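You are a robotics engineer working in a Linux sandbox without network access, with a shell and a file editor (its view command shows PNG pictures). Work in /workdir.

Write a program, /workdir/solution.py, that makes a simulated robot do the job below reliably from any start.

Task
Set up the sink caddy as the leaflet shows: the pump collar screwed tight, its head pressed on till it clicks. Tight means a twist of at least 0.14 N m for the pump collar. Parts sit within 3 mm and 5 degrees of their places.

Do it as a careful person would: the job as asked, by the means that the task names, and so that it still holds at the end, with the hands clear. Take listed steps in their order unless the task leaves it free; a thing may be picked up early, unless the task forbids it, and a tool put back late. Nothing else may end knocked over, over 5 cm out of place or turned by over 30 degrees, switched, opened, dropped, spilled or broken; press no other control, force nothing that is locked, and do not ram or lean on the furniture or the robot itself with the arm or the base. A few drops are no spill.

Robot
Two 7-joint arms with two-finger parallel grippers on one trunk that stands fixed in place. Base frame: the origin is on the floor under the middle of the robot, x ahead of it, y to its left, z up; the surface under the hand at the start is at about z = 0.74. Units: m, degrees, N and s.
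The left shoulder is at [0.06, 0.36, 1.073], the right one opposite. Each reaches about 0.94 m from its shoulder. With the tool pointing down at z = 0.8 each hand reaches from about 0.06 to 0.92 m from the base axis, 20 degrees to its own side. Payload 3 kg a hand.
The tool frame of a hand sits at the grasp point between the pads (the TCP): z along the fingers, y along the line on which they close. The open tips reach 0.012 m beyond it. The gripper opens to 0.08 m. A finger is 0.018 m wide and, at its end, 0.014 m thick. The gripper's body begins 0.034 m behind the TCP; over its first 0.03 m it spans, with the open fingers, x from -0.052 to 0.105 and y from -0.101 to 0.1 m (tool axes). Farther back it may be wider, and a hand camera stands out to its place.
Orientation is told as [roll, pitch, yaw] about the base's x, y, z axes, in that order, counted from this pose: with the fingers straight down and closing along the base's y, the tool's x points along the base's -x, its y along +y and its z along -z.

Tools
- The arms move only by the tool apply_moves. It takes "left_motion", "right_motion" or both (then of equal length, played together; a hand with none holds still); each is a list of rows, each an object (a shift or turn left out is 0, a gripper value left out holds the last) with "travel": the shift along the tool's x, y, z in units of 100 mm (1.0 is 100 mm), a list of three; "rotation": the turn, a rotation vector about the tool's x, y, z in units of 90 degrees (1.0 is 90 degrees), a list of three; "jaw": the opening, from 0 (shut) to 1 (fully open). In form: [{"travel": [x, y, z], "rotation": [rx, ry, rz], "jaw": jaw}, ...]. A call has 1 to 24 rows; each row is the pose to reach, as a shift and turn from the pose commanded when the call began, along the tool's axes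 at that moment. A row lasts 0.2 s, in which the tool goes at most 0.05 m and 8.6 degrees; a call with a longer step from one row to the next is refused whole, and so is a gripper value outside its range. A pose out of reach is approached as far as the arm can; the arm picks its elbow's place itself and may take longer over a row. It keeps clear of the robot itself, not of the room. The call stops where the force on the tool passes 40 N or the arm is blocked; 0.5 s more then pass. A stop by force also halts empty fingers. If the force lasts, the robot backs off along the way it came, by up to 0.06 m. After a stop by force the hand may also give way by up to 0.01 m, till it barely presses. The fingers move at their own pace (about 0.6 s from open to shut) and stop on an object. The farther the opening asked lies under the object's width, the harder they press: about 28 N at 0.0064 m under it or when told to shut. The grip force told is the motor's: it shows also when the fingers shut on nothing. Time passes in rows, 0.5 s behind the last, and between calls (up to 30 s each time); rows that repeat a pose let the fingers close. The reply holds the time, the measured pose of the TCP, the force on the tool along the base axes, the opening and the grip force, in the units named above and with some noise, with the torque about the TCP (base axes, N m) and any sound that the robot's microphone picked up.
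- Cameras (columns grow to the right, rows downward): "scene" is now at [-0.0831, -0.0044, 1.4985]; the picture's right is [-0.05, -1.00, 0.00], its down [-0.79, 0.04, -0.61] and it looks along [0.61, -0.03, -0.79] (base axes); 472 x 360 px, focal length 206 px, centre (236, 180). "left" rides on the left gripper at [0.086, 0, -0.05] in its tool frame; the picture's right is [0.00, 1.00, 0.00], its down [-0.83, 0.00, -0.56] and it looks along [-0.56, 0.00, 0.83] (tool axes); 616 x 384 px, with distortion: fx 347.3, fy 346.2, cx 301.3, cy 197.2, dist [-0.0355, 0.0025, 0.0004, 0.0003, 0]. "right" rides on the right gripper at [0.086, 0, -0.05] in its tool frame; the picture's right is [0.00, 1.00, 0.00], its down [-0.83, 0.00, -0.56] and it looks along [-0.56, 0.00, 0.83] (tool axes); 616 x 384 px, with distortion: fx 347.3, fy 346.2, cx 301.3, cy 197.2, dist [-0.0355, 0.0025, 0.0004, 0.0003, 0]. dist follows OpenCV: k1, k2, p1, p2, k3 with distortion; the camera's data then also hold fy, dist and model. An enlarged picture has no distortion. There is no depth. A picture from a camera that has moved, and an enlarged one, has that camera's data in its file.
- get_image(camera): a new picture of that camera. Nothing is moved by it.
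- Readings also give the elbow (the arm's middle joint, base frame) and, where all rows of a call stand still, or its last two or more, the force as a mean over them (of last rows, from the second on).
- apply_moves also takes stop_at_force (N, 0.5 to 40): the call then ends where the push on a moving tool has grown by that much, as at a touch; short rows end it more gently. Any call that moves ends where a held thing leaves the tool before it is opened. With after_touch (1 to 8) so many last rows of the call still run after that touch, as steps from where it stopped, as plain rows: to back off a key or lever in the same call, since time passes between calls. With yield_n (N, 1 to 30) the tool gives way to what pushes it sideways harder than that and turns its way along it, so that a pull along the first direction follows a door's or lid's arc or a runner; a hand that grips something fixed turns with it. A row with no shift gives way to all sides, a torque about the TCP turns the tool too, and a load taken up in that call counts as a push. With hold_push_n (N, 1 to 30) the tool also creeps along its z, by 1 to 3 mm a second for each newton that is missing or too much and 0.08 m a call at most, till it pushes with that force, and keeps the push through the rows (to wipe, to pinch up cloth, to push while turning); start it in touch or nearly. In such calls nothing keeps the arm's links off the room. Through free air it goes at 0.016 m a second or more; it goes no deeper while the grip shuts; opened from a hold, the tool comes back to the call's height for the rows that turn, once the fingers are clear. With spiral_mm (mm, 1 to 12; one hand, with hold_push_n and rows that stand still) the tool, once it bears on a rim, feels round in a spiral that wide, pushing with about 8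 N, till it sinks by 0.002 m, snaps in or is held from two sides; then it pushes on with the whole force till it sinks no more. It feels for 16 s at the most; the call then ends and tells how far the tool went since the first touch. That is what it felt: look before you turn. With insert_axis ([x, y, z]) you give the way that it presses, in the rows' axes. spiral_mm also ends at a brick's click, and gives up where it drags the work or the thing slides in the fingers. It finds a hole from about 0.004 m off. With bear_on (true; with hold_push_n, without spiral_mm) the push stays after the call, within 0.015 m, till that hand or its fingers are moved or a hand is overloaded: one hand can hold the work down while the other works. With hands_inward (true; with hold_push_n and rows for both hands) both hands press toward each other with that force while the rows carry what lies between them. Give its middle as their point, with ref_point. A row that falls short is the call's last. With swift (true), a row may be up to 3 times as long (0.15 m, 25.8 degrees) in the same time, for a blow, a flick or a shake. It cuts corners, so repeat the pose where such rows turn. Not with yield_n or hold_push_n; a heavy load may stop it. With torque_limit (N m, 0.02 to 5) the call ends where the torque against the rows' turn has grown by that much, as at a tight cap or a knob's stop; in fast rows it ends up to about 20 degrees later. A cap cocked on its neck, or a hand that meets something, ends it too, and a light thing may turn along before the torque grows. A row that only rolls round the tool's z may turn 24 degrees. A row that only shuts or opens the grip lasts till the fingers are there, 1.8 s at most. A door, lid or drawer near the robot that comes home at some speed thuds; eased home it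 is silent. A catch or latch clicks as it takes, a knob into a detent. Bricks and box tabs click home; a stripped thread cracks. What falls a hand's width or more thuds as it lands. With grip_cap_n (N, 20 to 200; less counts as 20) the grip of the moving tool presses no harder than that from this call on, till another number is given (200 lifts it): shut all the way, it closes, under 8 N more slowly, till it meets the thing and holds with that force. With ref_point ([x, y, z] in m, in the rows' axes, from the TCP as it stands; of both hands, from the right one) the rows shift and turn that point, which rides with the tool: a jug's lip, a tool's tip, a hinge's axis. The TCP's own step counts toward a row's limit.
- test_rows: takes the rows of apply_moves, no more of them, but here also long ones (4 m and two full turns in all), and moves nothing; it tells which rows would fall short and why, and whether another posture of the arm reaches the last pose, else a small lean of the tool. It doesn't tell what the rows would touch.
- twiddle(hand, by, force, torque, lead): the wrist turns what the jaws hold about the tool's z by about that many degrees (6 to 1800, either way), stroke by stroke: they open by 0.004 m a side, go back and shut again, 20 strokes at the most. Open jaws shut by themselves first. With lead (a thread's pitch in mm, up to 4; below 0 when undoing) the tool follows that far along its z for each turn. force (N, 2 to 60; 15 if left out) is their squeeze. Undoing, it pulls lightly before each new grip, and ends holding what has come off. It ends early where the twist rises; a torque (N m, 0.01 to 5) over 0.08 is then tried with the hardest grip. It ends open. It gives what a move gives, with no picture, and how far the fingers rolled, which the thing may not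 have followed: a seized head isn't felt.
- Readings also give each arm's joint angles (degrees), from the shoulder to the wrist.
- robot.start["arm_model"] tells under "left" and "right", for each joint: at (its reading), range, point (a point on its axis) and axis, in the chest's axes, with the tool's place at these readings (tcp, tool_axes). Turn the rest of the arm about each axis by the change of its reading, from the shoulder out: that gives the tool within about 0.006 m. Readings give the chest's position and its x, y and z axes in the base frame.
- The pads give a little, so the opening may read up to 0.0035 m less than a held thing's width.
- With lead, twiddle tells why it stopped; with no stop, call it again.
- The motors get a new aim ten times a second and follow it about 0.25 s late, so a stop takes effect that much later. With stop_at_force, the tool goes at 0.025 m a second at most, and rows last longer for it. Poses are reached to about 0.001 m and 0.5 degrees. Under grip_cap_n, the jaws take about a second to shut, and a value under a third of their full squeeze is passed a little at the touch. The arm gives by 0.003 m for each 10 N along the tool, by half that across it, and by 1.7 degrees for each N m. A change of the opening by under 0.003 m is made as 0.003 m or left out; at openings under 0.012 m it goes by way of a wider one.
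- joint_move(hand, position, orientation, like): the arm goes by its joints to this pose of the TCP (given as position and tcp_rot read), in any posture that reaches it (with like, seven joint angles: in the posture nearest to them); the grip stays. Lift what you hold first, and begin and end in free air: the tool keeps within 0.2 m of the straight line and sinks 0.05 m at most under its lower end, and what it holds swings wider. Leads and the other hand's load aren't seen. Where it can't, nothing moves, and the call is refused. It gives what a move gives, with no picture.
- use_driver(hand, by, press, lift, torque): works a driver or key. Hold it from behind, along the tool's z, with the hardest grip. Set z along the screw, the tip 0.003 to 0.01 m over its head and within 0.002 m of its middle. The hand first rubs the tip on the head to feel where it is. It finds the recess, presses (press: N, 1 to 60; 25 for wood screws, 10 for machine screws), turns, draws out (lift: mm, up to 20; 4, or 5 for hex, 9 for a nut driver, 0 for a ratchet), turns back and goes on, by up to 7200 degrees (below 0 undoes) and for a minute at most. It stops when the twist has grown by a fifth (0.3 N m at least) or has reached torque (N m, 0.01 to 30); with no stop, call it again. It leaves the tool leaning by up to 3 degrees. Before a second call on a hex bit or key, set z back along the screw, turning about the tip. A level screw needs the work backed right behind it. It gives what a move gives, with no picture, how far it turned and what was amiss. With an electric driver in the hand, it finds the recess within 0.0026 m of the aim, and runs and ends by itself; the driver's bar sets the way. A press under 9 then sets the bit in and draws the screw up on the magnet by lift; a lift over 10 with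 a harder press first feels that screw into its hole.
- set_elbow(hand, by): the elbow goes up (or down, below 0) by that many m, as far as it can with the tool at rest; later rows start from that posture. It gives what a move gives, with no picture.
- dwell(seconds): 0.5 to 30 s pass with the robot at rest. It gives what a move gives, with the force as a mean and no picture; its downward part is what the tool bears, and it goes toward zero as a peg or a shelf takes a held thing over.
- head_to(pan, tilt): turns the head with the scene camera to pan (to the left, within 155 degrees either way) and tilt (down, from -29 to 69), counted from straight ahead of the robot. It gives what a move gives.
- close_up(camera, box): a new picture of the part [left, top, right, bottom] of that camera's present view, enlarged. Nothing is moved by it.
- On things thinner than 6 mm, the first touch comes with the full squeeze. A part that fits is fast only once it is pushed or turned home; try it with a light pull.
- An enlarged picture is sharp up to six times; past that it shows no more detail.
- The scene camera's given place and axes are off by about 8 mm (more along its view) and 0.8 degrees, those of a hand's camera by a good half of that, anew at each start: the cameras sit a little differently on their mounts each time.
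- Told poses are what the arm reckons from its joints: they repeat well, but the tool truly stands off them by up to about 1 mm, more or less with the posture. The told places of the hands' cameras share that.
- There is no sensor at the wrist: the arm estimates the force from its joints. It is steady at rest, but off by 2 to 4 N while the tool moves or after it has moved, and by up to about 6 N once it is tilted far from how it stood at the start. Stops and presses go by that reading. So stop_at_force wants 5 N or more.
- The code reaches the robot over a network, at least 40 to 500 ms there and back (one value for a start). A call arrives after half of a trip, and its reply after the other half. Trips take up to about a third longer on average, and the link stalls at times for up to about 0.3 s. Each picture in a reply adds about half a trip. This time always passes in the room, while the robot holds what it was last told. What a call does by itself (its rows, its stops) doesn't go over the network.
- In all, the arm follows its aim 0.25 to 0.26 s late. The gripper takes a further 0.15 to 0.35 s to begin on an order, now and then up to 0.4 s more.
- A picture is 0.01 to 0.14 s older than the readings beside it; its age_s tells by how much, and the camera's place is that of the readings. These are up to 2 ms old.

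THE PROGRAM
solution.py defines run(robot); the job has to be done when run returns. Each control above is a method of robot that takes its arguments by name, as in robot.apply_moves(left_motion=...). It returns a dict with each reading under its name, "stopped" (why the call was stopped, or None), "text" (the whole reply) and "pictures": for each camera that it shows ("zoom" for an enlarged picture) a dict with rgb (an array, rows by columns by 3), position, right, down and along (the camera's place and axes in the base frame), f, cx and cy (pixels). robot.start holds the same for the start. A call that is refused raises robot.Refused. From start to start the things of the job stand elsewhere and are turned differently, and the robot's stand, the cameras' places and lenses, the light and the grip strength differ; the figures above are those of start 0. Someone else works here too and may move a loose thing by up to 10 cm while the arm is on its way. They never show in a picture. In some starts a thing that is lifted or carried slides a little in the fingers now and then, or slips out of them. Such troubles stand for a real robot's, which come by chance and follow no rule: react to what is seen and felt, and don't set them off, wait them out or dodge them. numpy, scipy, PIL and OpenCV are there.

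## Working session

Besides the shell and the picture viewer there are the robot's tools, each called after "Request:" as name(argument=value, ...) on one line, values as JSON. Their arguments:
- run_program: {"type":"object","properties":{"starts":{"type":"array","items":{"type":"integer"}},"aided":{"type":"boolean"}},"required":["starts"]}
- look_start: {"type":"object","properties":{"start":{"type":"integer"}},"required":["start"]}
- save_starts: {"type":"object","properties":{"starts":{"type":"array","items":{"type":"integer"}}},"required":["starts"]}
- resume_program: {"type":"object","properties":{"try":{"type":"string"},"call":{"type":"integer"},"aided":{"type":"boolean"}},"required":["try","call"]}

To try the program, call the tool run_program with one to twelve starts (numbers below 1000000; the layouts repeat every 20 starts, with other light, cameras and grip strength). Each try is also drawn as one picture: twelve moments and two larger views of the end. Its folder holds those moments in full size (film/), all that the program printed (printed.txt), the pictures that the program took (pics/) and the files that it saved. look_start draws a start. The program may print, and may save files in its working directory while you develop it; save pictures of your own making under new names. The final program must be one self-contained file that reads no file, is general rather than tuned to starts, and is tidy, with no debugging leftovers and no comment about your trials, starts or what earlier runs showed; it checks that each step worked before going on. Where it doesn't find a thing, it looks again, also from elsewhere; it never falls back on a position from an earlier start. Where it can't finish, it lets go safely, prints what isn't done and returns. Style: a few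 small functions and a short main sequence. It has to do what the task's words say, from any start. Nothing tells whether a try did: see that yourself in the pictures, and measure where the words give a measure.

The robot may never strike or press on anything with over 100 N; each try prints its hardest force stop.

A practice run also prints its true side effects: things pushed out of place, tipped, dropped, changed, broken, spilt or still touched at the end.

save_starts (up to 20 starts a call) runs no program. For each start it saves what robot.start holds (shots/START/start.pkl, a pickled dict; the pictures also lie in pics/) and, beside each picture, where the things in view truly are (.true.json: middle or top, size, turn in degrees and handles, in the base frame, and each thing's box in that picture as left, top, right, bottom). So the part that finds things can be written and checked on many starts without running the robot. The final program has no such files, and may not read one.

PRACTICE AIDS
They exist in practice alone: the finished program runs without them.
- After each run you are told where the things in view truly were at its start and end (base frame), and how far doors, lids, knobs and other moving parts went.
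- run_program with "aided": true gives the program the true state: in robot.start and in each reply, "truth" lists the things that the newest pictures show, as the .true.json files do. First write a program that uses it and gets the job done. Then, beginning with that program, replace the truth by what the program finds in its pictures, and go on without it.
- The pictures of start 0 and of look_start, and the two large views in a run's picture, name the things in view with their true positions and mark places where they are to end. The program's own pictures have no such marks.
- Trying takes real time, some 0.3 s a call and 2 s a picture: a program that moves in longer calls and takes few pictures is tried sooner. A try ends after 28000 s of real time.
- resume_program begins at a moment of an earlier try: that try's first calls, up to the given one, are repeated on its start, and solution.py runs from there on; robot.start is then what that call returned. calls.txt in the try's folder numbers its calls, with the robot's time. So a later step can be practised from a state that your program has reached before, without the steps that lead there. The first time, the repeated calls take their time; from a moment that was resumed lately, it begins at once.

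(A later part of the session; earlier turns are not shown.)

```bash
cd /workdir; cat src/e_finding.py src/g_looking.py
```

```text
# ------------------------------------------------------------------ finding things

NEARBY = (-0.02, -0.02, -0.012, -8, -8, -8), (0.02, 0.02, 0.024, 8, 8, 8)     # how far a part may be off a guess
ANY_SLANT = (-0.02, -0.02, -0.02, -65, -65, -45), (0.02, 0.02, 0.02, 65, 65, 45)    # and how far if it is propped up


def grid_points(xs, ys, zs):
    return np.stack(np.meshgrid(np.arange(*xs), np.arange(*ys), zs, indexing="ij"), -1).astype(np.float32)


def colour_share(colour, points, pictures):
    """For each point, in how large a share of the pictures that show it it has this colour."""
    total, seen = 0, 0
    for picture in pictures:
        colours = picture.features("colours", 2, picture.pixels(points))
        total, seen = total + colours[..., 3] * agreement(colours, COLOURS[colour]), seen + colours[..., 3]
    return total / (seen + 0.5)


def note_table_colour(picture):
    """Learn from a picture from above what the table looks like in this camera."""
    points = grid_points((0.42, 0.8, 0.01), (-0.6, 0.5, 0.01), [TABLE_Z]).reshape(-1, 3)
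    colours = sample(picture.colours(1), picture.pixels(points[~picture.hidden(points)])[None])[0] + picture.mount.table_colour
    colours = colours[np.abs(colours[:, :2] - (0.19, 0.36)).max(1) < 0.12]
    picture.mount.table_colour = np.median(colours[colours[:, 2] > np.median(colours[:, 2]) - 0.1], 0) - np.float32(0.04 * Z)


def table_edge(pictures, outward, span, along, by_colour):
    """Where, within the span, the table ends in this direction at a straight edge."""
    offsets, slopes, steps = np.arange(*span, 0.002), np.linspace(-0.09, 0.09, 19), np.arange(*along, 0.01)
    way, places = X + Y - np.abs(outward), offsets[:, None, None] + slopes[:, None] * (steps - steps.mean())
    points, total = places[..., None] * np.abs(outward) + steps[:, None] * way + TABLE_Z * Z, 0
    for picture in pictures:
        pixels = picture.pixels(points)
        edges, (u, v) = picture.features("edges", 2, pixels), np.moveaxis(unit(picture.pixels(points + 0.001 * way) - pixels), -1, 0)
        total = total + edges[..., 0] * (u * u - v * v) + edges[..., 1] * 2 * u * v
    if by_colour:
        inside, outside = [colour_share("table", points + step * outward, pictures) for step in (-0.02, 0.02)]
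        total = total * (inside - outside + 0.1)
    return places[np.unravel_index(total.sum(-1).argmax(), places.shape[:2])]


def settler(world, name):
    """A function that sets poses of this thing down on the table, on the board, or on the caddy and into its pockets."""
    points = SHAPES[name].surface(SHAPES[name].radius / 5)
    slabs = [(slab, inv(world.poses[slab]).astype(np.float32)) for slab in ("board", "caddy") if slab in world.poses and name in PARTS]

    def settle(poses):
        placed = carry(poses.astype(np.float32), points)
        heights = placed[..., 2] - TABLE_Z
        for slab, into in slabs:
            local, half = carry(into, placed), SHAPES[slab].pieces[0]["half"]
            over = (np.abs(local[..., 0]) < half[0]) & (np.abs(local[..., 1]) < half[1])
            sunk = slab == "caddy" and SHAPES[slab].distance(local[over] * (X + Y) + 0.024 * Z) > -0.002
            heights[over] -= 2 * half[2] - 0.02 * sunk
        poses[:, 2, 3] -= heights.min(1)
        return poses
    return settle


def seeds_for(world, name, pictures, count=30000):
    """Resting poses of the thing, strewn where the pictures have its colour."""
    shape, (colour, rests) = SHAPES[name], SOUGHT[name]
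    step, rests = max(0.005, shape.radius / 15), rests + RAIL_LEANS * (name == "rail")
    spots = grid_points((world.front, 1.1, step), (-0.8, world.wall, step), TABLE_Z + np.array([0.018, 0.03, 0.045, 0.065, 0.09]))
    spots = spots[remoteness(world, name, spots[:, :, 0]) < 0.25]
    weights = colour_share(colour, spots, pictures) * (world.distance(spots, UNSEEN + (name,), 0.004) > 0.003)
    weights = (weights.max(1) + 0.02).astype(float) ** 5 * np.exp(-20 * remoteness(world, name, spots[:, 0]))
    weights *= 1 + 30 * nearness(world, name, spots[:, 0])
    spots = spots[RANDOM.choice(len(spots), count, p=weights / weights.sum()), 0] + RANDOM.uniform(-0.5, 0.5, (count, 3)) * step
    skin = shape.skin()
    marks = RANDOM.choice(skin[np.isclose(skin[:, 3:9], COLOURS[colour]).all(1), :3], count)
    yaws = RANDOM.uniform(*(FACING if name == "leaflet" else (0, 360)), count)
    return pose(spots, np.outer(yaws, Z)) @ pose(turn=rests)[RANDOM.integers(len(rests), size=count)] @ pose(-marks)


def from_trace(world, name, points):
    """How far points lie from where the thing was last known to be."""
    return norm(points[..., :2] - world.link.traces.get(name, 9 * X)[:2], axis=-1)


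def nearness(world, name, points):
    return np.exp(-(from_trace(world, name, points) / 0.12) ** 2)


def remoteness(world, name, points):
    """How far points lie outside the ground where the thing is expected, which grows each time it is missed.

    That is the arms' working area (for the leaflet, behind it) and as far as the thing may have rolled.
    """
    usual = norm(points[..., :2] - ((0.85, 0) if name == "leaflet" else (0.55, 0.1)), axis=-1) - 0.38
    return np.maximum(np.minimum(usual, from_trace(world, name, points) - 0.2) - 0.12 * (world.missed[name] % 4), 0)


def askew(name, poses, rests):
    """By what angle the thing at these poses is tipped from the nearest of these ways to rest."""
    ups = every(pose(turn=rests), PARTS[name].turns if name in PARTS else PLAIN)[:, 2, :3]
    return np.degrees(np.arccos((poses[:, 2, :3] @ ups.T).max(1).clip(-1, 1)))


def neck_support(T, pictures, others):
    """How much the edges in the pictures speak for, or against, the neck of a bottle at T."""
    found = [match_edges(picture, SHAPES["bottle"], T, 0.003, others) for picture in pictures]
    points, _, offsets, strengths = map(np.concatenate, zip(*found))
    return (strengths * np.exp(-(offsets / 0.0012) ** 2) - 0.35)[carry(inv(T), points)[:, 2] > 0.088].sum()


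def refine(world, name, T, pictures):
    """Fit a thing that is at rest; a part that nearly stands upright is tried as standing."""
    shape, others = SHAPES[name], world.solids(name)
    if name in FURNITURE:
        return fit(shape, T, pictures, others, 0.008, LEVEL, free=())
    T, score = fit(shape, T, pictures, others, 0.004, (0.004, 0.004, 0.002, 6, 6, 6))
    if name == "bottle" and lean(T) > 20:
        T = max(T, T @ END_FOR_END[name], key=lambda twin: neck_support(twin, pictures, others) + 5 * (twin is T))
    if lean(T) < 8:
        level = frame(carry(T, shape.middle)[0], Z, T[:3, 1]) @ pose(-shape.middle)
        level = level if name == "rail" else settler(world, name)(level[None])[0]
        if gap(T, level)[0] < 0.005:
            level, level_score = fit(shape, level, pictures, others, 0.002, LEVEL)
            if level_score > score - 0.04:
                return level, level_score
    return T, score


def is_same(name, A, B):
    """Whether the thing takes up the same space at both poses."""
    return np.abs(SHAPES[name].distance(carry(inv(B) @ A, SHAPES[name].skin()[:300, :3]))).max() < 0.002 + 0.03 * SHAPES[name].radius


def intrusion(world, name, poses):
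    """A measure of how deep the thing at these poses would be sunk into others."""
    return 200 * np.maximum(-world.distance(carry(poses, SHAPES[name].skin()[:30, :3]), UNSEEN + (name,), 0.001) - 0.002, 0).mean(1)


def find_propped(world, name, T, pictures):
    """The likeliest pose, near T but at any slant, of a part that may lean on something, and its score."""
    poses = search_near(SHAPES[name], T, pictures, lambda some: intrusion(world, name, some), pose(middle_of(name, T)), ANY_SLANT, 40000)
    return max((refine(world, name, T, pictures) for T in poses), key=lambda found: found[1])


def find(world, name, pictures, guesses=()):
    """The likeliest pose of the thing, at or near the guesses or at rest anywhere, and how well its outline fits the pictures."""
    shape, settle, large = SHAPES[name], settler(world, name), name in FURNITURE
    for picture in pictures:
        picture.cover(world.solids(name))

    def doubt(poses):
        middles = middle_of(name, poses)
        overhang, near = np.maximum(world.front - middles[:, 0], 0), nearness(world, name, middles)
        tipped = lean(poses) * (name in ("cup", "grid", "head")) * (1 - near) / 1500
        propped = np.clip(askew(name, poses, SOUGHT[name][1]) - 8, 0, 20) * (name != "rail") / 170
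        return intrusion(world, name, poses) + 200 * overhang + tipped + propped + 1.5 * remoteness(world, name, middles) - 0.08 * near

    found = search(shape, in_batches(1000, settle, seeds_for(world, name, pictures)), pictures, settle, doubt,
                   blur=np.clip(shape.radius / 15, 0.004, 0.01), tilt=not large)
    hints = [*guesses, *found, *every(found, END_FOR_END[name])] if name == "rail" else guesses
    near = [search_near(shape, T, pictures, doubt, pose(middle_of(name, T)), NEARBY, 6000)[0] for T in hints if not large]
    poses, scores = map(np.array, zip(*[refine(world, name, T, pictures) for T in [*found, *guesses, *near]]))
    doubts = np.where([has_host(world, name) and is_home(world, name, T, 2.5) for T in poses], -0.1, doubt(poses))
    best = (0.7 * scores + likeness(shape, poses, pictures, 0.003 if large else 0.001) - doubts).argmax()
    for picture in pictures:
        picture.cover(())
    return poses[best], scores[best]


# ------------------------------------------------------------------ looking

LIKELY, CERTAIN = 0.42, 0.6     # shares of a thing's outline that lie on edges; below the second, other poses are tried


def hand_solids(arm):
    return [(PALM, arm.pose)] + [(FINGER, T) for T in every(arm.pose, OBLONG, pose(Y * arm.width / 2))]


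def points_of(name, T, count=200):
    return carry(T, SHAPES[name].skin()[:count, :3]).reshape(-1, 3)


def look(world, arm, *clusters):
    """A picture from the hand's camera, and close-ups of those clusters of points that are small in it."""
    world.link.call("dwell", seconds=0.5)
    data = world.link.call("get_image", camera=arm.side)["pictures"][arm.side]
    wide = Picture(data, arm.pose, arm.mount, Slack(DRIFT), hand_solids(arm)[1:] + hand_solids(world.other(arm)))
    pictures = [wide]
    for points in clusters:
        pixels = wide.pixels(points[wide.shows(points)])
        half = max(np.ptp(pixels, axis=0) / wide.size * 0.6 + 0.04) * wide.size if 3 * len(pixels) > len(points) else wide.size
        if half[0] < 0.4 * wide.size[0]:
            middle = np.clip((pixels.min(0) + pixels.max(0)) / 2, half, wide.size - half)
            data = world.link.call("close_up", camera=arm.side, box=np.r_[middle - half, middle + half].round().astype(int).tolist())
            pictures.append(Picture(data["pictures"]["zoom"], wide.tool, arm.mount, wide.drift, wide.screens))
    return pictures


def aim(world, arm, eyes, point, costs=0.0, rolls=(0, 180)):
    """Bring the hand's camera to the best of these places, looking at the point."""
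    eyes = np.reshape(eyes, (-1, 3))
    down = np.where(np.abs(unit(point - eyes)[:, 2:]) > 0.9, -X, -Z)
    goals = every(frame(eyes, point - eyes, down), turned(Z, np.array(rolls)), inv(arm.mount.T))
    world.go(arm, goals, np.repeat(np.broadcast_to(costs, len(eyes)), len(rolls)))


def view(world, arm, eye, point, rolls=(0, 180)):
    """A picture of the point from about this place or, if need be, from a little higher and nearer to the robot."""
    eyes = eye + RANDOM.uniform(-0.015, 0.015, 3) * (X + Y) + np.outer((0, 0.04, 0.08), Z - X)
    aim(world, arm, eyes, np.array(point), (0, 1, 2), rolls)
    return look(world, arm)[0]


def watch(world, arm, points, screens, across=(), slant=45):
    """Aim at the points from where most are seen, not edge on, at about this slant and across the lines of sight given."""
    middle = (points.min(0) + points.max(0)) / 2
    ways = np.concatenate([np.cos(up) * circle(16) + np.sin(up) * Z for up in np.radians([20, 35, 50, 70])])
    eyes = middle + ways * (0.24 + norm(np.ptp(points, axis=0)) / 4)
    areas = np.sqrt((ways @ inv(np.cov(points.T) + 1e-6 * np.eye(3)) * ways).sum(1))
    costs = np.abs(np.degrees(np.arcsin(ways[:, 2])) - slant) / 60 + 3 * (1 - areas / areas.max()) ** 3 + RANDOM.uniform(0, 0.3, len(ways))
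    costs += [4 * hidden(points, eye, screens + hand_solids(world.other(arm))).mean() for eye in eyes]
    for eye in across:
        costs += 1.5 * (ways @ unit(eye - middle)) ** 4
    aim(world, arm, np.r_[eyes, eyes + 0.12 * ways], middle, np.r_[costs, costs + 0.5])


def eye_of(arm):
    return (arm.pose @ arm.mount.T)[:3, 3]


def side_views(world, arm, name, points, clusters, count, seen_from=(), slant=25):
    """Pictures of these points of a part from so many sides, as far as the arm can get there."""
    pictures, eyes = [], list(seen_from)
    for _ in range(count):
        with suppress(NoWay):
            watch(world, arm, points, world.solids(name), eyes, slant)
            pictures += look(world, arm, *clusters)
            eyes.append(eye_of(arm))
    return pictures


def park(world, *arms):
    """Take those of the arms that hold nothing out of the way; one may have to wait for the other."""
    for attempt, arm in product(range(2), arms):
        goal = pose((0.3, 0.38, 1.18) if arm.side == "left" else (0.3, -0.5, 1.15)) @ DOWN
        with suppress(() if attempt else NoWay):
            if not arm.load and gap(arm.pose, goal)[0] > 0.01:
                world.go(arm, goal, margin=0)
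                arm.parked = arm.joints


def looker(world, y):
    """The arm on this side of the table, or the other one if its hand is full; the one not chosen makes room."""
    arm = min(world.arms, key=lambda arm: (bool(arm.load), (arm.side == "left") != (y > 0)))
    park(world, world.other(arm))
    return arm


def seat_cameras(world, pictures):
    """Learn roughly how the cameras sit on the hands from where the open finger tips appear."""
    span = (-0.018, 0.018, 0.0015)
    shifts = grid_points(span, span, np.arange(*span)).reshape(-1, 3)
    for mount in (arm.mount for arm in world.arms):
        mount.add(-mount.offset)
        own = [picture.from_hand() for picture in pictures if picture.mount is mount]
        mount.add(np.r_[-shifts[likeness(TIPS, pose(shifts), own, 0.001).argmax()], 0, 0, 0])
        fit(TIPS, np.eye(4), own, (), 0.002, FIXED, [mount])


def views_of_caddy(world, caddy):
    """Pictures of the caddy by both cameras, each turned in three ways."""
    top, pictures = caddy[:3, 3] + 0.017 * Z, []
    for side in (-1, 1):
        arm = looker(world, side)
        for offset, rolls in (((-0.15, 0.08 * side, 0.28), (180,)), ((0, 0.17 * side, 0.3), (-90 * side,)), ((0, 0, 0.36), (0, 30, -30))):
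            with suppress(NoWay):
                pictures.append(view(world, arm, top + offset, top, rolls))
    return pictures


def calibrate(world, caddy, pictures):
    """Learn from views of the caddy and of the finger tips exactly how the cameras sit, and where the caddy stands."""
    guess = Guess(SHAPES["caddy"], caddy, pictures, LEVEL)
    adjust([guess], (), 0.01, [Slack(FIXED)])
    for reach in (0.008, 0.003):
        adjust([guess, Guess(TIPS, np.eye(4), [picture.from_hand() for picture in pictures])], (), reach,
               [arm.mount for arm in world.arms] + [picture.drift for picture in pictures])
    if guess.score < 0.35 or len(pictures) < 5:
        raise Trouble("the caddy could not be measured")
    world.note("caddy", guess.T)
    world.unsure.discard("caddy")


def first_look(world):
    """Set up the cameras and find the caddy, the table's near edge and the wall beside it."""
    pictures = [view(world, arm, (0.55, y, 1.22), (0.58, y, TABLE_Z), (180,)) for arm, y in zip(world.arms[::-1], (-0.22, 0.25))]
    for picture in pictures:
        note_table_colour(picture)
    seat_cameras(world, pictures)
    caddy, score = find(world, "caddy", pictures)
    if score < 0.1:
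        raise Trouble("the caddy was not found")
    pictures += views_of_caddy(world, caddy)
    seat_cameras(world, pictures)
    calibrate(world, find(world, "caddy", pictures, [caddy])[0], pictures[2:])
    world.front = table_edge(pictures, -X, (0.15, 0.55), (-0.5, 0.5), True).min() - 0.005
    world.wall = table_edge(pictures, Y, (0.47, 0.8), (0.4, 0.9), False).min() + 0.005
    return pictures


def overview(world):
    """Pictures of the table from above and of the leaflet from the front; if a thing has been missed, of more of the table."""
    spots = [(0.27, 0.26, 0.2), (0.08, 0.28, 0.2), (0.08, 0.5, 0.2), (0.27, 0.48, 0.2), (0.27, 0.73, 0.2), (0.08, 0.7, 0.2)]
    if any(world.missed.values()):
        spots = [(0.3, 0.24, 0.45), *spots, (0.1, 1.0, 0.15), (0.25, 1.05, 0.3), (0.25, 0.85, 0.45)]
    views = [((world.front + x, world.wall - y, 1.16), (world.front + ahead, world.wall - y, TABLE_Z)) for x, y, ahead in spots]
    pictures = []
    for eye, point in views + [((0.45, -0.1, 1.22), (0.88, -0.05, 0.83))]:
        with suppress(NoWay):
            pictures.append(view(world, looker(world, eye[1] - world.wall + 0.6), eye, point))
    return pictures


def second_guess(world, name, T, score, close, pictures):
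    """A better pose, if there is one, for a thing that fits the close pictures only so well at T."""
    other, other_score = find(world, name, close if score > LIKELY else pictures, [T])
    if name in PARTS and name != "rail":
        propped, propped_score = find_propped(world, name, T, close)
        if propped_score > max(max(score, other_score) + 0.1, LIKELY):
            return propped
    return other


def make_sure(world, name, pictures=()):
    """Measure a thing from close by; in doubt, search those pictures and the given ones for it."""
    for enough in LIKELY - np.array((0, 0.03, 0.06)):
        T = world.poses[name]
        points = points_of(name, T)
        close = side_views(world, looker(world, T[1, 3] + 0.05), name, points, [points], 2, slant=60)
        if close:
            pictures = [*pictures, *close]
            T, score = refine(world, name, T, close)
            world.note(name, T if score > CERTAIN else second_guess(world, name, T, score, close, pictures))
            if score > enough and is_same(name, T, world.poses[name]):
                world.link.traces[name], world.missed[name] = middle_of(name, T), 0
                return world.unsure.discard(name)
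    world.missed[name] += 1
    raise Trouble(f"the {name} was not found")


def look_round(world, name):
    """Pictures from three sides of the ground where the part was last known to be."""
    ground = world.link.traces[name] * (X + Y) + (TABLE_Z + 0.02) * Z + np.r_[0.02 * circle(8), 0.06 * circle(16)]
    return side_views(world, looker(world, ground[0, 1] + 0.05), name, ground, [], 3, slant=60)


def take_stock(world):
    """Look over the table, and find whatever is not yet known, no longer where it was, or next to such a part."""
    pictures = (first_look(world) if "caddy" not in world.poses else []) + overview(world)
    if len(pictures) < 4:
        raise Trouble("the table could not be looked over")
    loose = [name for name in SOUGHT if name in world.poses and name not in world.placed]
    for name in loose:
        fitted, score = refine(world, name, world.poses[name], pictures)
        if score < 0.3 or not is_same(name, world.poses[name], fitted):
            world.unsure.add(name)
    for lost in sorted(world.unsure & set(PARTS) & set(world.link.traces)):
        pictures += look_round(world, lost)
        world.unsure.update(name for name in loose if name in PARTS and nearness(world, lost, middle_of(name, world.poses[name])) > 0.5)
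    sought = [name for name in SOUGHT if name in world.unsure]
    before = {name: [world.poses.pop(name) if name in PARTS else world.poses[name]] for name in sought if name in world.poses}
    for name in sought:
        T, score = find(world, name, pictures, likely_poses(world, name) + before.get(name, []))
        if name in FURNITURE and score < 0.22:
            raise Trouble(f"the {name} was not found")
        world.note(name, T)
    world.unsure -= {"board", "leaflet"}
    for name in sorted(world.unsure, key=lambda name: world.poses[name][1, 3]):
        with suppress(Trouble):
            make_sure(world, name, pictures)


def likely_poses(world, name):
    """Where a part may be without resting on anything flat: at its place or, for the rail, in its stand."""
    at_place = [place_of(world, name)] if has_host(world, name) else []
    return at_place + ([world.poses["board"] @ RAIL_STAND] if name == "rail" else [])
```

```bash
cd /workdir; cat dev/lib.py; echo ------; cat dev/t11.py; echo ------; cat dev/t14.py; echo ------; cat dev/t92.py; echo ------; cat dev/drops.py; echo ------; cat dev/drop_all.py; echo -----; cat dev/t40.py; echo ----; cat build.sh; cat runs/034_start77/printed.txt; echo; cat runs/034_start81/printed.txt
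```

```text
import sys,glob,os,pickle,time
for _f in sorted(glob.glob(os.environ.get('SRC','/workdir/src')+'/[a-y]_*.py')): exec(compile(open(_f).read(),_f,'exec'))
from util import loaddata, save, truth
from mont import mont
np.set_printoptions(precision=4,suppress=True,linewidth=160)
def rundir(i): return sorted(glob.glob(f'/workdir/runs/009_start{i}')+glob.glob(f'/workdir/runs/010_start{i}'))[0]
CAMERA = frame((0.0863, 0, -0.051), (-0.5616, 0, 0.8274), (-0.8274, 0, -0.5616))
def dataset(d):
    d=rundir(d) if isinstance(d,int) else d; D=loaddata(d if d.startswith('/') else '/workdir/runs/'+d); arms={k:Mount(MOUNT,CAMERA) for k in('left','right')}; out=[]
    for p in D['pics']:
        if p['cam']=='scene': continue
        tool=p['tool'] if 'tool' in p else out[-1].tool
        sc=[(FINGER,tool@pose(Y*0.04)),(FINGER,tool@turned(Z,180)@pose(Y*0.04))]
        P=Picture(p,tool,arms[p['cam']],out[-1].drift if out and p['tag']!='wide' else Slack(DRIFT),sc); P.tag=p['tag']; P.cam=p['cam']; P.rgb=p['rgb']; out.append(P)
    return out,D['truth'],arms
def tpose(t,z=None):
    c=list(t['centre']); c[2]=t['foot_top_z'][0] if z is None else z
    return pose(c,(0,0,t['yaw']))
def draw(P,items,scale=1,others=()):
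    im=cv2.resize(P.rgb,None,fx=scale,fy=scale,interpolation=cv2.INTER_CUBIC)
    for shape,T in items:
        pts,_=shape.outline(carry(inv(T),P.camera[:3,3])[0]); pts=carry(T,pts)
        pts=pts[~P.hidden(pts,others)]
        for u in (P.pixels(pts)+0.5)*scale-0.5: cv2.circle(im,tuple(int(round(x*8)) for x in u),6,(0,255,0),-1,cv2.LINE_AA,3)
    return im[:,:,::-1]
def plane(P,T,x0,x1,y0,y1,res,grid=10):
    """picture resampled on the xy plane of T, mm units, y up"""
    xs,ys=np.meshgrid(np.arange(x0,x1,res),np.arange(y1,y0,-res))
    im=sample(P.rgb,P.pixels(carry(T,np.stack([xs,ys,0*xs],-1).reshape(-1,3)/1000).reshape(xs.shape+(3,)))).copy()
    o=im.copy()
    for x in np.arange(np.ceil(x0/grid)*grid,x1,grid):
        u=int(round((x-x0)/res)); cv2.line(o,(u,0),(u,9999),(0,255,255),1); cv2.putText(im,'%g'%x,(u+1,10),0,0.35,(0,255,0),1); cv2.putText(o,'%g'%x,(u+1,10),0,0.35,(0,255,0),1)
    for y in np.arange(np.ceil(y0/grid)*grid,y1,grid):
        v=int(round((y1-y)/res)); cv2.line(o,(0,v),(9999,v),(0,255,255),1); cv2.putText(im,'%g'%y,(1,v-1),0,0.35,(0,255,0),1); cv2.putText(o,'%g'%y,(1,v-1),0,0.35,(0,255,0),1)
    return cv2.addWeighted(im,0.7,o,0.3,0)[:,:,::-1]
LONG=dict(caddy='sink caddy',rail='cloth rail',grid='drip grid',scourer='pink scourer',cup='brush cup',brush='palm brush',bottle='amber bottle',collar='pump collar',head='pump head',board='caddy parts board',leaflet='caddy leaflet')
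def calibrated(d):
    Ps,tr,arms=dataset(d); S=[P for P in Ps if P.tag=='sink caddy']
    T,s=fit(SHAPES['caddy'],tpose(tr['sink caddy']),S,reach=0.012,give=LEVEL,free=list(arms.values())+[P.drift for P in S])
    return Ps,tr,T
def pics(Ps,n): return [P for P in Ps if P.tag==LONG[n]]
def facing(P,c,axis):
    """plane through c that holds axis (as x) and faces the camera"""
    v=P.camera[:3,3]-c; axis=unit(np.array(axis,float)); n=unit(v-axis*(v@axis)); return frame(c,n,np.cross(n,axis))
def cached(i):
    f=f'/workdir/dev/cache/cal{i}.pkl'
    Ps,tr,arms=dataset(i)
    if not os.path.exists(f):
        Ps,tr,T=calibrated(i); os.makedirs('/workdir/dev/cache',exist_ok=True)
        pickle.dump(([P.mount.offset for P in Ps],T),open(f,'wb')); Ps,tr,arms=dataset(i)
    off,T=pickle.load(open(f,'rb'))
    for P,o in zip(Ps,off): P.mount.add(o-P.mount.offset)
    return Ps,tr,T
def set_table(Ps):
    for P in Ps[:2]: note_table_colour(P)
def old_set_table(Ps):
    for P in Ps:
        if P.tag=='wide' and not hasattr(P.mount,'table_colour'):
            P.mount.table_colour=np.zeros(3,np.float32)
            g=np.stack(np.meshgrid(np.arange(0.42,0.8,0.01),np.arange(-0.6,0.5,0.01),[0.74]),-1).reshape(-1,3); g=g[~P.hidden(g)]
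            c=sample(P.colours(1),P.pixels(g)[None])[0]
            w=np.abs(c[:,:2]-(0.19,0.36)).max(1)<0.12; c=c[w]; c=c[c[:,2]>np.median(c[:,2])-0.1]
            P.mount.table_colour=np.median(c,0)-np.float32((0,0,0.04))
SYM=dict(bottle=turned(Z,np.arange(0,360,90.)),grid=turned(Z,np.array([0,180.])),rail=turned(Z,np.array([0,180.])),scourer=np.array([np.eye(4),pose((0,0,0.09),(180,0,0))]))
def err(n,A,B):
    m=pose(SHAPES[n].middle)
    if n in('cup','brush','collar'): return gap(A@m,B@m)[0]*1000,np.degrees(np.arccos(np.clip(A[:3,2]@B[:3,2],-1,1)))
    d,a=gap(A@SYM.get(n,np.eye(4)[None])@m,B@m); return d[a.argmin()]*1000,a.min()
def plan_view(w,extra=(),f='m.png',res=0.001,ret=False):
    im=np.full((int(0.8/res),int(1.1/res),3),255,np.uint8); items=[(n,carry(T,SHAPES[n].surface(0.003))) for n,T in w.poses.items() if n in SOUGHT]
    pts=np.vstack([p for n,p in items]); pts=pts[pts[:,2].argsort()]
    col=cv2.applyColorMap(np.clip((pts[:,2]-0.74)/0.16*255,0,255).astype(np.uint8),cv2.COLORMAP_JET)[:,0]
    for p,c in zip(pts,col): cv2.circle(im,(int((0.65-p[1])/res),int((1.0-p[0])/res)),2,c.tolist(),-1)
    for P in extra:
        for p in P: cv2.circle(im,(int((0.65-p[1])/res),int((1.0-p[0])/res)),1,(0,0,0),-1)
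    cv2.line(im,(int((0.65-w.wall)/res),0),(int((0.65-w.wall)/res),9999),(0,0,0))
    if ret: return im
    cv2.imwrite(f,im)
def rundata(d):
    """pictures of an online run with the poses believed at the time"""
    D=pickle.load(open(f'/workdir/runs/{d}/data.pkl','rb')); M={k:Mount(MOUNT,D['mounts'][k][2]) for k in('left','right')}; out=[]; dr={}
    for k in M: M[k].add(D['mounts'][k][0]); M[k].table_colour=D['mounts'][k][1]
    for i,p in enumerate(D['pics']):
        p=dict(p,rgb=cv2.imdecode(p['rgb'],1)); me=p['cam']=='right'; sc=[]
        for k,(T,w,load) in enumerate(p['tools']):
            sc+=[(FINGER,F) for F in every(T,OBLONG,pose(Y*w/2))]+[(PALM,T)]*(k!=me)
        zoom='dist' not in p
        P=Picture(p,p['tools'][me][0],M[p['cam']],out[-1].drift if zoom else Slack(DRIFT),sc); P.no=i; P.zoom=zoom; P.rgb=p['rgb']; P.cam=p['cam']; P.tool,P.width,P.load=p['tools'][me]; P.poses=p['poses']; P.tools=p['tools']; P.done=p['done']; P.data=p
        out.append(P)
    return out,D,M
class Start:
    class Refused(Exception): pass
    def __init__(s,D):
        s.start=dict(pickle.load(open('/workdir/shots/0/start.pkl','rb')))
        s.start['arm_model']=D['start']['arm_model'] if 'start' in D else s.start['arm_model']
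def runworld(d):
    Ps,D,M=rundata(d); w=World(Start(D)); w.wall,w.front=D['wall'],D['front']
    for a in w.arms: a.mount=M[a.side]
    for a,p in zip(w.arms,[(0.3,0.38,1.18),(0.3,-0.5,1.15)]): w.link.now[a.side+'_joint angles']=w.postures(a,pose(p)@DOWN)[0][0]
    return w,Ps,D
------
from ref import *
from fake import Fake
def mkworld(i):
    R=refs(i); w=World(Fake(i)); w.poses.update(R); w.wall=R['board'][1,3]+(0.395 if i in(1,14,17) else 0.412); w.front=R['board'][0,3]-0.2
    for a,p in zip(w.arms,[(0.3,0.38,1.18),(0.3,-0.5,1.15)]):
        q,c=w.postures(a,pose(p)@DOWN); a.parked=w.link.now[a.side+'_joint angles']=q[0]
    return w
if __name__=='__main__':
  for i in eval(sys.argv[1]):
    w=mkworld(i); txt=[]; t=time.time()
    for n in PARTS:
        T=w.poses.pop(n); G=place_of(w,n)
        a=holding_costs(w,n,T,way_out(w,n,T)); b=holding_costs(w,n,G,Z*(PARTS[n][2]+15)/1000,wanted=np.isfinite(a[0]).any((0,1)))
        tr=Transfer(w,n,a,b); w.poses[n]=G
        txt.append('%s %s%.1f %.0f/%.0f'%(n[:3],tr.arm.side[0],tr.cost,180-lean(tr.take),180-lean(tr.put)) if np.isfinite(tr.cost) else '%s --(%.1f)'%(n[:3].upper(),a[0].min()))
    print(i,'|'.join(txt),'%.0fs'%(time.time()-t),flush=True)
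------
from t11 import *
import resource
def whole(w):
    txt=[]; t=time.time()
    for n in PARTS:
        for k in range(5):
            try: p=plan(w,n)
            except Trouble as e: txt.append('FAIL %s'%e); break
            h=p.take; r=clearance(w,h.tool[None],p.width,h.shift,(p.name,))[0]
            txt.append('%s %s w%.0f %.0f/%.0f'%(p.name[:3],p.arm.side[0],1000*p.width,180-lean(p.take.tool),180-lean(p.take.tool if p.put.tool is None else p.put.tool))+(' r%.1f'%(1000*r))*int(r<0.007)+('' if p.kind=='insert' else ' %s%.0f'%(p.kind,lean(p.put.T)))); w.poses[p.name]=p.put.T
            if p.kind=='insert': break
        else: txt.append('FAIL loop')
        w.poses[n]=place_of(w,n); w.placed.append(n)
    return '|'.join(txt)+' %.0fs %dMB'%(time.time()-t,resource.getrusage(0).ru_maxrss>>10)
if __name__=='__main__':
    for i in eval(sys.argv[1]): print(i,whole(mkworld(i)),flush=True)
------
from t11 import *
import sys
extra=float(sys.argv[2])
HOLDS['scourer']=[(m,c,w,r+extra*(w==68)) for m,c,w,r in HOLDS['scourer']]
for i in eval(sys.argv[1]):
    w=mkworld(i); t=time.time()
    for n in ('bottle','collar','head','grid'): w.poses[n]=place_of(w,n,True); w.placed.append(n)
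    g=grasps_of('scourer'); last=Holds(w,'scourer',place_of(w,'scourer'),0.052*Z,g); txt=[]
    for wd in (0.03,0.068):
        c=np.where(np.isclose(g.widths,wd),last.costs,np.inf); k=cheapest(c); T=last.tools[k]
        txt.append('w%d %.1f %s tilt %.0f r%.0f'%(1000*wd,c[k],'lr'[k[0]],180-lean(T),1000*clearance(w,T[None],wd,0.052*Z,('scourer',))[0]))
    for k in range(4):
        p=plan(w,'scourer'); h=p.take
        txt.append('%s w%.0f %.0f/%.0f r%.0f/%.0f %s'%(p.arm.side[0],1000*p.width,180-lean(p.take.tool),180-lean(p.put.tool),1000*clearance(w,h.tool[None],p.width,h.shift,(p.name,))[0],1000*clearance(w,p.put.tool[None],p.width,p.put.shift,(p.name,))[0],p.kind[:3]+str(round(lean(p.put.T)))+str(np.round(1000*(inv(p.put.T)@p.put.tool)[:3,3]).astype(int).tolist()))); w.poses[p.name]=p.put.T
        if p.kind=='insert': break
    print(i,' | '.join(txt),'%.0fs'%(time.time()-t),flush=True)
------


# ---- dev: forced drops
_G = [None]; _todo = {}
def _drop(world, arm, how):
    g = _G[0]; note("DROP", arm.load.name, how)
    if how == "askew":
        arm.move(pose(g.uniform(-0.008, 0.008, 3) * (X + Y)) @ arm.aim @ pose(turn=g.uniform(-7, 7, 3)), stop_at_force=10)
    if how == "midway":
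        with suppress(NoWay):
            world.go(arm, pose(np.outer(g.uniform(0.25, 0.6, 6), (world.poses["caddy"][:3, 3] - arm.pose[:3, 3]) * (X + Y)) + 0.02 * Z) @ arm.pose, margin=0.01)
    w = arm.load.width
    world.link.call("apply_moves", **{arm.side + "_motion": [dict(jaw=min(1.0, (w + 0.006) / 0.08))]})
    world.link.call("dwell", seconds=1)
    arm.grip(w * SQUASH * (arm.load.name == "scourer"))
_take = take
def take(world, job):
    _take(world, job)
    q = _todo.get(job.name)
    if q and q[0] != "over" and "hand" not in world.poses:
        how = q.pop(0)
        if how != "no": _drop(world, job.arm, how)
_line_up = line_up
def line_up(world, arm, height, views):
    q = _todo.get(arm.load.name)
    if q and q[0] == "over": _drop(world, arm, q.pop(0))
    return _line_up(world, arm, height, views)
_run2 = run
def run(robot):
    g = _G[0] = np.random.default_rng(int(abs(robot.start["left_position"][0] * 1e4) + abs(robot.start["right_position"][1] * 1e6)) + SALT)
    _todo.update(schedule(g)); note("SCHEDULE", _todo)
    _run2(robot)
------
SALT = 3
def schedule(g):
    names = list(g.permutation(list(PARTS)[:-1])[:3]) + ["rail"] * (g.random() < 0.3)
    return {str(n): [str(g.choice(["lift", "askew", "midway", "over"], p=[0.25, 0.45, 0.2, 0.1]))] for n in names}
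-----
from lib import *
def state(d,call):
    w,Ps,D=runworld(d); P=[P for P in Ps if P.data['call']<=call][-1]
    w.poses=dict(P.poses); w.placed=list(P.done)
    for a,q,(T,wd,load) in zip(w.arms,P.data['joints'],P.tools):
        n=w.link.now; n[a.side+'_joint angles']=q; n[a.side+'_position']=T[:3,3]; n[a.side+'_gripper_width']=wd
        n[a.side+'_tcp_rot']=Rotation.from_matrix((T@DOWN)[:3,:3]).as_euler('xyz',degrees=True); a.load=load and Load(*load); a.aim=T
    return w
if __name__=='__main__':
    w=state('018_start2',390); print(w.arms[1].joints)
    qb=w.arms[1].joints
    w=state('018_start2',377); a=w.arms[1]; print(a.joints, a.load.name)
    print(a.tool_at(np.linspace(a.joints,qb,7))[:,:3,3], w.room_for(a,np.linspace(a.joints,qb,7)))
    for k in range(3):
        r=w.route(a,qb); print(r.round(), a.tool_at(r)[:,:3,3].round(2).tolist())
----
#!/bin/sh
cd /workdir
if [ "$1" = final ]; then cat src/[a-z]_*.py > solution.py; else cat src/[a-y]_*.py ${1:-src/z_main.py} dev/hooks.py > solution.py; fi
python3 -m py_compile solution.py
the fingers did not get the collar
the head slipped out of the fingers
the head slipped out of the fingers
no way to move the head
no way to move the head
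no way to move the head
no way to move the head
no way to move the head
no way to move the head
not done: head, grid, scourer, cup, brush, rail

the head slipped out of the fingers
the head slipped out of the fingers
the fingers did not get the head
the fingers did not get the head
the head sits badly in the hand
the head slipped out of the fingers
the head was not found
the head was not found
not done: head, grid, scourer, cup, brush, rail
```

View /workdir/dev/m_head.png

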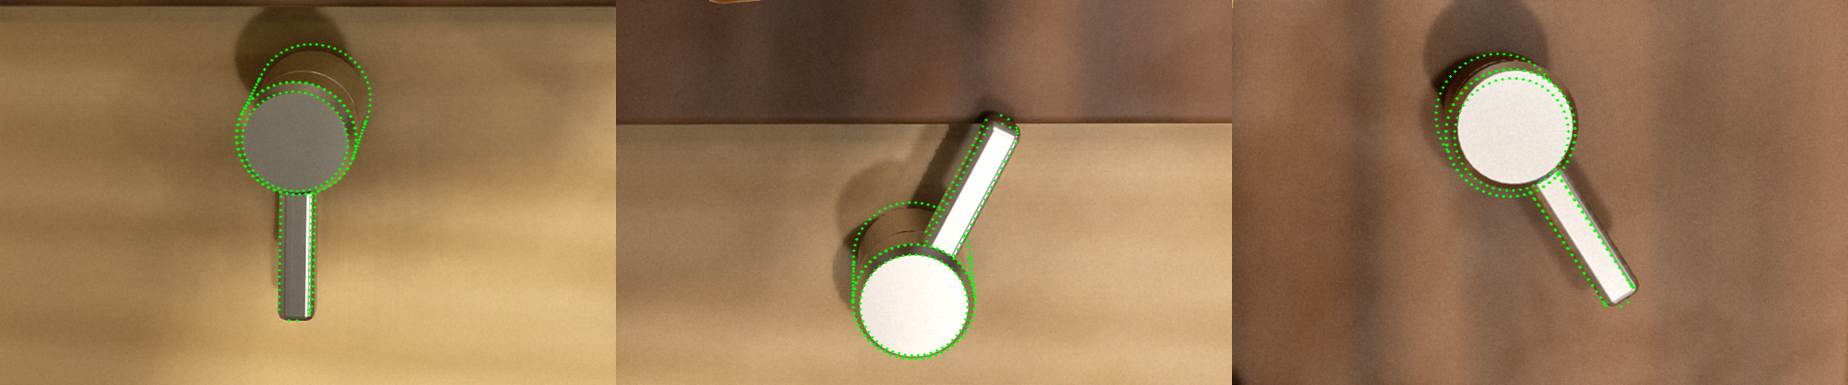

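```bash
cd /workdir; cat dev/hooks.py; cat dev/ed.py; cat dev/ref.py | head -50; cat dev/fake.py; ls runs/034_start77 runs/034_start77/pics | head -20; ls runs/034_start77/pics | wc -l; grep -l "head slipped" runs/*/printed.txt; grep -c "slipped" runs/029*/printed.txt runs/034*/printed.txt; cat runs/029*/printed.txt runs/034*/printed.txt | grep slipped | sort | uniq -c
```

```text
# ---- dev hooks
import pickle as _pk, time as _tm, traceback as _tb, os as _os
_log = open("log.txt", "w"); _W = [None]; _n = [0]; _pics = []; _calls = [0]; _truth = {}
def note(*a):
    t = _W[0].link.now.get("t", 0) if _W[0] else 0
    print("%6.1f #%d" % (t, _calls[0]), *[np.round(x, 4).tolist() if isinstance(x, (np.ndarray, float, np.floating)) else x for x in a], file=_log, flush=True)
_World_init = World.__init__
def _wi(self, robot):
    _World_init(self, robot); _W[0] = self
World.__init__ = _wi
_call = Link.call
def _c(self, name, **a):
    _calls[0] += 1
    if not _truth: _truth.update({t["name"]: t for t in self.now.get("truth", [])})
    try: r = _call(self, name, **a)
    except Trouble as e: _calls[0] -= 1; note("REFUSED", name, np.array(a.get("position", 0.)), np.round(a.get("like", 0))); raise
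    if name not in ("get_image", "close_up", "dwell"):
        side = a.get("hand") or ("left" if "left_motion" in a else "right")
        opts = {k: v for k, v in a.items() if k not in ("left_motion", "right_motion", "position", "orientation", "like", "hand", "insert_axis")}
        extra = {k: v for k, v in r.items() if not k.startswith(("left", "right", "chest", "head", "stop")) and k not in ("text", "pictures", "t", "truth", "stopped") or "went since" in k}
        rows = a.get(side + "_motion", [])
        note("   ", name[:5], side[0], len(rows), "jaw" if rows and "jaw" in rows[-1] else "", opts or "", "p", np.array(r[side + "_position"]), "F", np.round(r[side + "_force"], 1), "w", r[side + "_gripper_width"], r[side + "_finger_force"], (r["stopped"] or "").split(":", 1)[-1].split(";")[0][:60], extra or "")
    for t in r.get("truth", []): _truth.setdefault(t["name"], t)
    return r
Link.call = _c
_move = Arm.move
def _mv(self, goal, *a, **k):
    r = _move(self, goal, *a, **k)
    if not r and gap(self.pose, goal)[0] > 0.0012: note("         off", np.round(1000 * (self.pose[:3, 3] - goal[:3, 3]), 1), np.round(turn_of(self.pose @ inv(goal)), 1))
    return r
Arm.move = _mv
_Pinit = Picture.__init__
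def _pi(self, data, tool, mount, drift, *a):
    _Pinit(self, data, tool, mount, drift, *a); self.rgb = data["rgb"]; self.no = len(_pics)
    w = _W[0]
    if (tool == np.eye(4)).all(): self.no = -1; return
    _pics.append(dict({k: v for k, v in data.items() if k != "rgb"}, rgb=cv2.imencode(".jpg", data["rgb"], [1, 95])[1], cam=[x.side for x in w.arms if x.mount is mount][0], call=_calls[0],
                      tools=[(x.pose, x.width, x.load and tuple(x.load)) for x in w.arms], joints=[x.joints for x in w.arms], poses=dict(w.poses), done=list(w.placed), drift=id(drift)))
Picture.__init__ = _pi
_adjust = adjust
def adjust(guesses, others=(), *a, **k):
    T0 = [g.T for g in guesses]; _adjust(guesses, others, *a, **k); ims = {}
    for g, T in zip(guesses, T0):
        name = ([n for n in SHAPES if SHAPES[n] is g.shape] + ["tips" if g.shape is TIPS else "scourer"])[0]; m = pose(g.shape.middle); T1 = g.T
        note("  fit", name, "%d-%d" % (g.pictures[0].no, g.pictures[-1].no), "%.2f" % g.score, "d", np.round(1000 * ((T1 @ m)[:3, 3] - (T @ m)[:3, 3]), 1), np.round(turn_of(T1 @ inv(T)), 1), "at", (T1 @ m)[:3, 3], "lean %.1f" % lean(T1))
        if len(g.pictures) < 10 and name != "tips" and _n[0]:
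            for P in g.pictures:
                im = ims.setdefault(P.no, [P.rgb[:, :, ::-1].copy(), ""]); im[1] += " %s %.2f" % (name, g.score); pts = carry(T1, g.shape.outline(carry(inv(T1), P.camera[:3, 3])[0])[0])
                pts = pts[~P.hidden(pts, list(others) + [(h.shape, h.T) for h in guesses if h is not g])] if len(pts) else pts
                for u in P.pixels(pts): cv2.circle(im[0], tuple(int(round(x * 8)) for x in u), 6, (0, 255, 0) if g is guesses[-1] else (255, 255, 0), -1, cv2.LINE_AA, 3)
    for no, (im, txt) in ims.items():
        cv2.putText(im, txt, (4, 376), 0, 0.55, (0, 255, 255), 1); cv2.imwrite("o%03d.jpg" % no, im, [1, 85])
    return guesses
_first = first_look
def first_look(world):
    r = _first(world); note("first", [np.round(a.mount.offset * [1000, 1000, 1000, 1, 1, 1], 2).tolist() for a in world.arms], world.wall, world.front); return r
_stock = take_stock
def take_stock(world):
    note("STOCK", sorted(world.unsure)); _stock(world); note("STOCK done")
_sure = make_sure
def make_sure(world, name, *a):
    _n[0] = 1; note("SURE", name); _sure(world, name, *a)
_home = is_home
def is_home(world, name, T, leeway=1.0, fastened=False):
    r = _home(world, name, T, leeway, fastened); g = nearest(name, T, place_of(world, name, fastened)); m = pose(SHAPES[name].middle); d = inv(g @ m) @ T @ m
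    if __import__("sys")._getframe(1).f_code.co_name in ("seat", "seen_home"): note("home" if leeway == 1.5 else "HOME", name, r, np.round(1000 * d[:3, 3], 1), np.round(turn_of(d), 1))
    return r
_lower = lower
def lower(arm, tool):
    r = _lower(arm, tool); note("short", arm.load.name, round(1000 * r, 1)); return r
_find = find
def find(world, name, *a, **k):
    T, s = _find(world, name, *a, **k); note("  find", name, "%.2f" % s, carry(T, SHAPES[name].middle)[0], "lean %.0f" % lean(T)); return T, s
_plan = plan
def plan(world, name, *a, **k):
    t = _tm.process_time(); p = _plan(world, name, *a, **k)
    note("PLAN", p.name, p.arm.side, "w %.0f tilt %.0f/%.0f" % (p.width * 1000, 180 - lean(p.take.tool), 180 - lean(p.take.tool if p.put.tool is None else p.put.tool)), p.kind, "" if p.kind == "insert" else p.put.T[:2, 3], "%.0fs" % (_tm.process_time() - t)); return p
_Tinit = Trouble.__init__
def _ti(self, *a): Exception.__init__(self, *a); isinstance(self, Refusal) or note("noway" if isinstance(self, NoWay) else "TROUBLE", *a)
Trouble.__init__ = _ti
def _traced(f):
    def g(*a, **k):
        try: return f(*a, **k)
        except Trouble: raise
        except Exception: _log.write(_tb.format_exc()); raise
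    return g
advance, get_bearings, review, set_down = map(_traced, (advance, get_bearings, review, set_down))
_run = run
def run(robot):
    try: _run(robot)
    except Exception: _log.write(_tb.format_exc()); print(_tb.format_exc().splitlines()[-1])
    w = _W[0]; note("END", w.placed, w.fastened, "cpu %.0f" % _tm.process_time(), "MB", __import__("resource").getrusage(0).ru_maxrss // 1024)
    _pk.dump(dict(pics=_pics, mounts={a.side: (a.mount.offset, a.mount.table_colour, a.mount.base) for a in w.arms}, poses=w.poses, wall=w.wall, front=w.front, done=w.placed, truth=_truth, start={k: v for k, v in robot.start.items() if k != "pictures"}), open("data.pkl", "wb"))
def sub(f,a,b,n=1):
    f='/workdir/src/'+f; s=open(f).read(); assert a in s,(f,a); open(f,'w').write(s.replace(a,b) if n==0 else s.replace(a,b,n))
def cut(f,a,b,new):
    f='/workdir/src/'+f; s=open(f).read(); i=s.index(a); j=s.index(b,i) if b else len(s); open(f,'w').write(s[:i]+new+s[j:])
A,B,C,D,E,F,G,H,Zm='a_geometry.py b_models.py c_vision.py d_arms.py e_finding.py f_planning.py g_looking.py h_actions.py z_main.py'.split()
from models0 import *
def refs(i):
    f=f'/workdir/dev/cache/ref{i}.pkl'
    if os.path.exists(f): return pickle.load(open(f,'rb'))
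    Ps,tr,C=cached(i); out={'caddy':C}; W=[P for P in Ps if P.tag=='wide']; txt=[]
    for n in ('board','leaflet'): out[n]=fit(SHAPES[n],tpose(tr[LONG[n]]),W,give=LEVEL,free=(),reach=0.004)[0]
    for n in ('rail','scourer','bottle','cup','grid','brush','collar','head'):
        if LONG[n] not in tr: txt.append(n+' missing'); continue
        t=tr[LONG[n]]; pp=pics(Ps,n)+W[:2]+W[5:7]+W[8:12]
        T=start_pose(n,t,Ps,SHAPES[n],pp); T1,s=fit(SHAPES[n],T,pp,reach=0.003,give=(0.002,0.002,0.001,5,5,5),others=[(SHAPES[k],v) for k,v in out.items()],free=())
        out[n]=T1; txt.append('%s %.2f %.0f'%(n,s,lean(T1)))
    print(i,', '.join(txt),flush=True); pickle.dump(out,open(f,'wb')); return out
if __name__=='__main__':
    for i in eval(sys.argv[1]): refs(i)
import pickle, numpy as np
class Fake:
    class Refused(Exception): pass
    def __init__(s,i): s.start=pickle.load(open(f'/workdir/shots/{i}/start.pkl','rb'))
runs/034_start77:
calls.txt
film
film.png
pics
printed.txt
solution.py

runs/034_start77/pics:
000_left.json
000_left.png
000_right.json
000_right.png
000_scene.json
000_scene.png
007_right.json
007_right.png
011_left.json
011_left.png
016_right.json
374
runs/022_start1/printed.txt
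runs/025_start50/printed.txt
runs/027_start10/printed.txt
runs/027_start16/printed.txt
runs/027_start19/printed.txt
runs/027_start4/printed.txt
runs/028_start20/printed.txt
runs/028_start22/printed.txt
runs/028_start26/printed.txt
runs/028_start31/printed.txt
runs/034_start77/printed.txt
runs/034_start81/printed.txt
runs/029_start60/printed.txt:0
runs/029_start61/printed.txt:0
runs/029_start62/printed.txt:0
runs/029_start63/printed.txt:0
runs/029_start64/printed.txt:0
runs/029_start65/printed.txt:1
runs/029_start66/printed.txt:0
runs/029_start67/printed.txt:0
runs/029_start68/printed.txt:0
runs/029_start69/printed.txt:0
runs/029_start70/printed.txt:1
runs/029_start71/printed.txt:1
runs/034_start72/printed.txt:0
runs/034_start73/printed.txt:0
runs/034_start74/printed.txt:0
runs/034_start75/printed.txt:0
runs/034_start76/printed.txt:0
runs/034_start77/printed.txt:2
runs/034_start78/printed.txt:1
runs/034_start79/printed.txt:0
runs/034_start80/printed.txt:0
runs/034_start81/printed.txt:3
runs/034_start82/printed.txt:0
runs/034_start83/printed.txt:0
      1 the bottle slipped out of the fingers
      1 the brush slipped out of the fingers
      5 the head slipped out of the fingers
      2 the scourer slipped out of the fingers
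```

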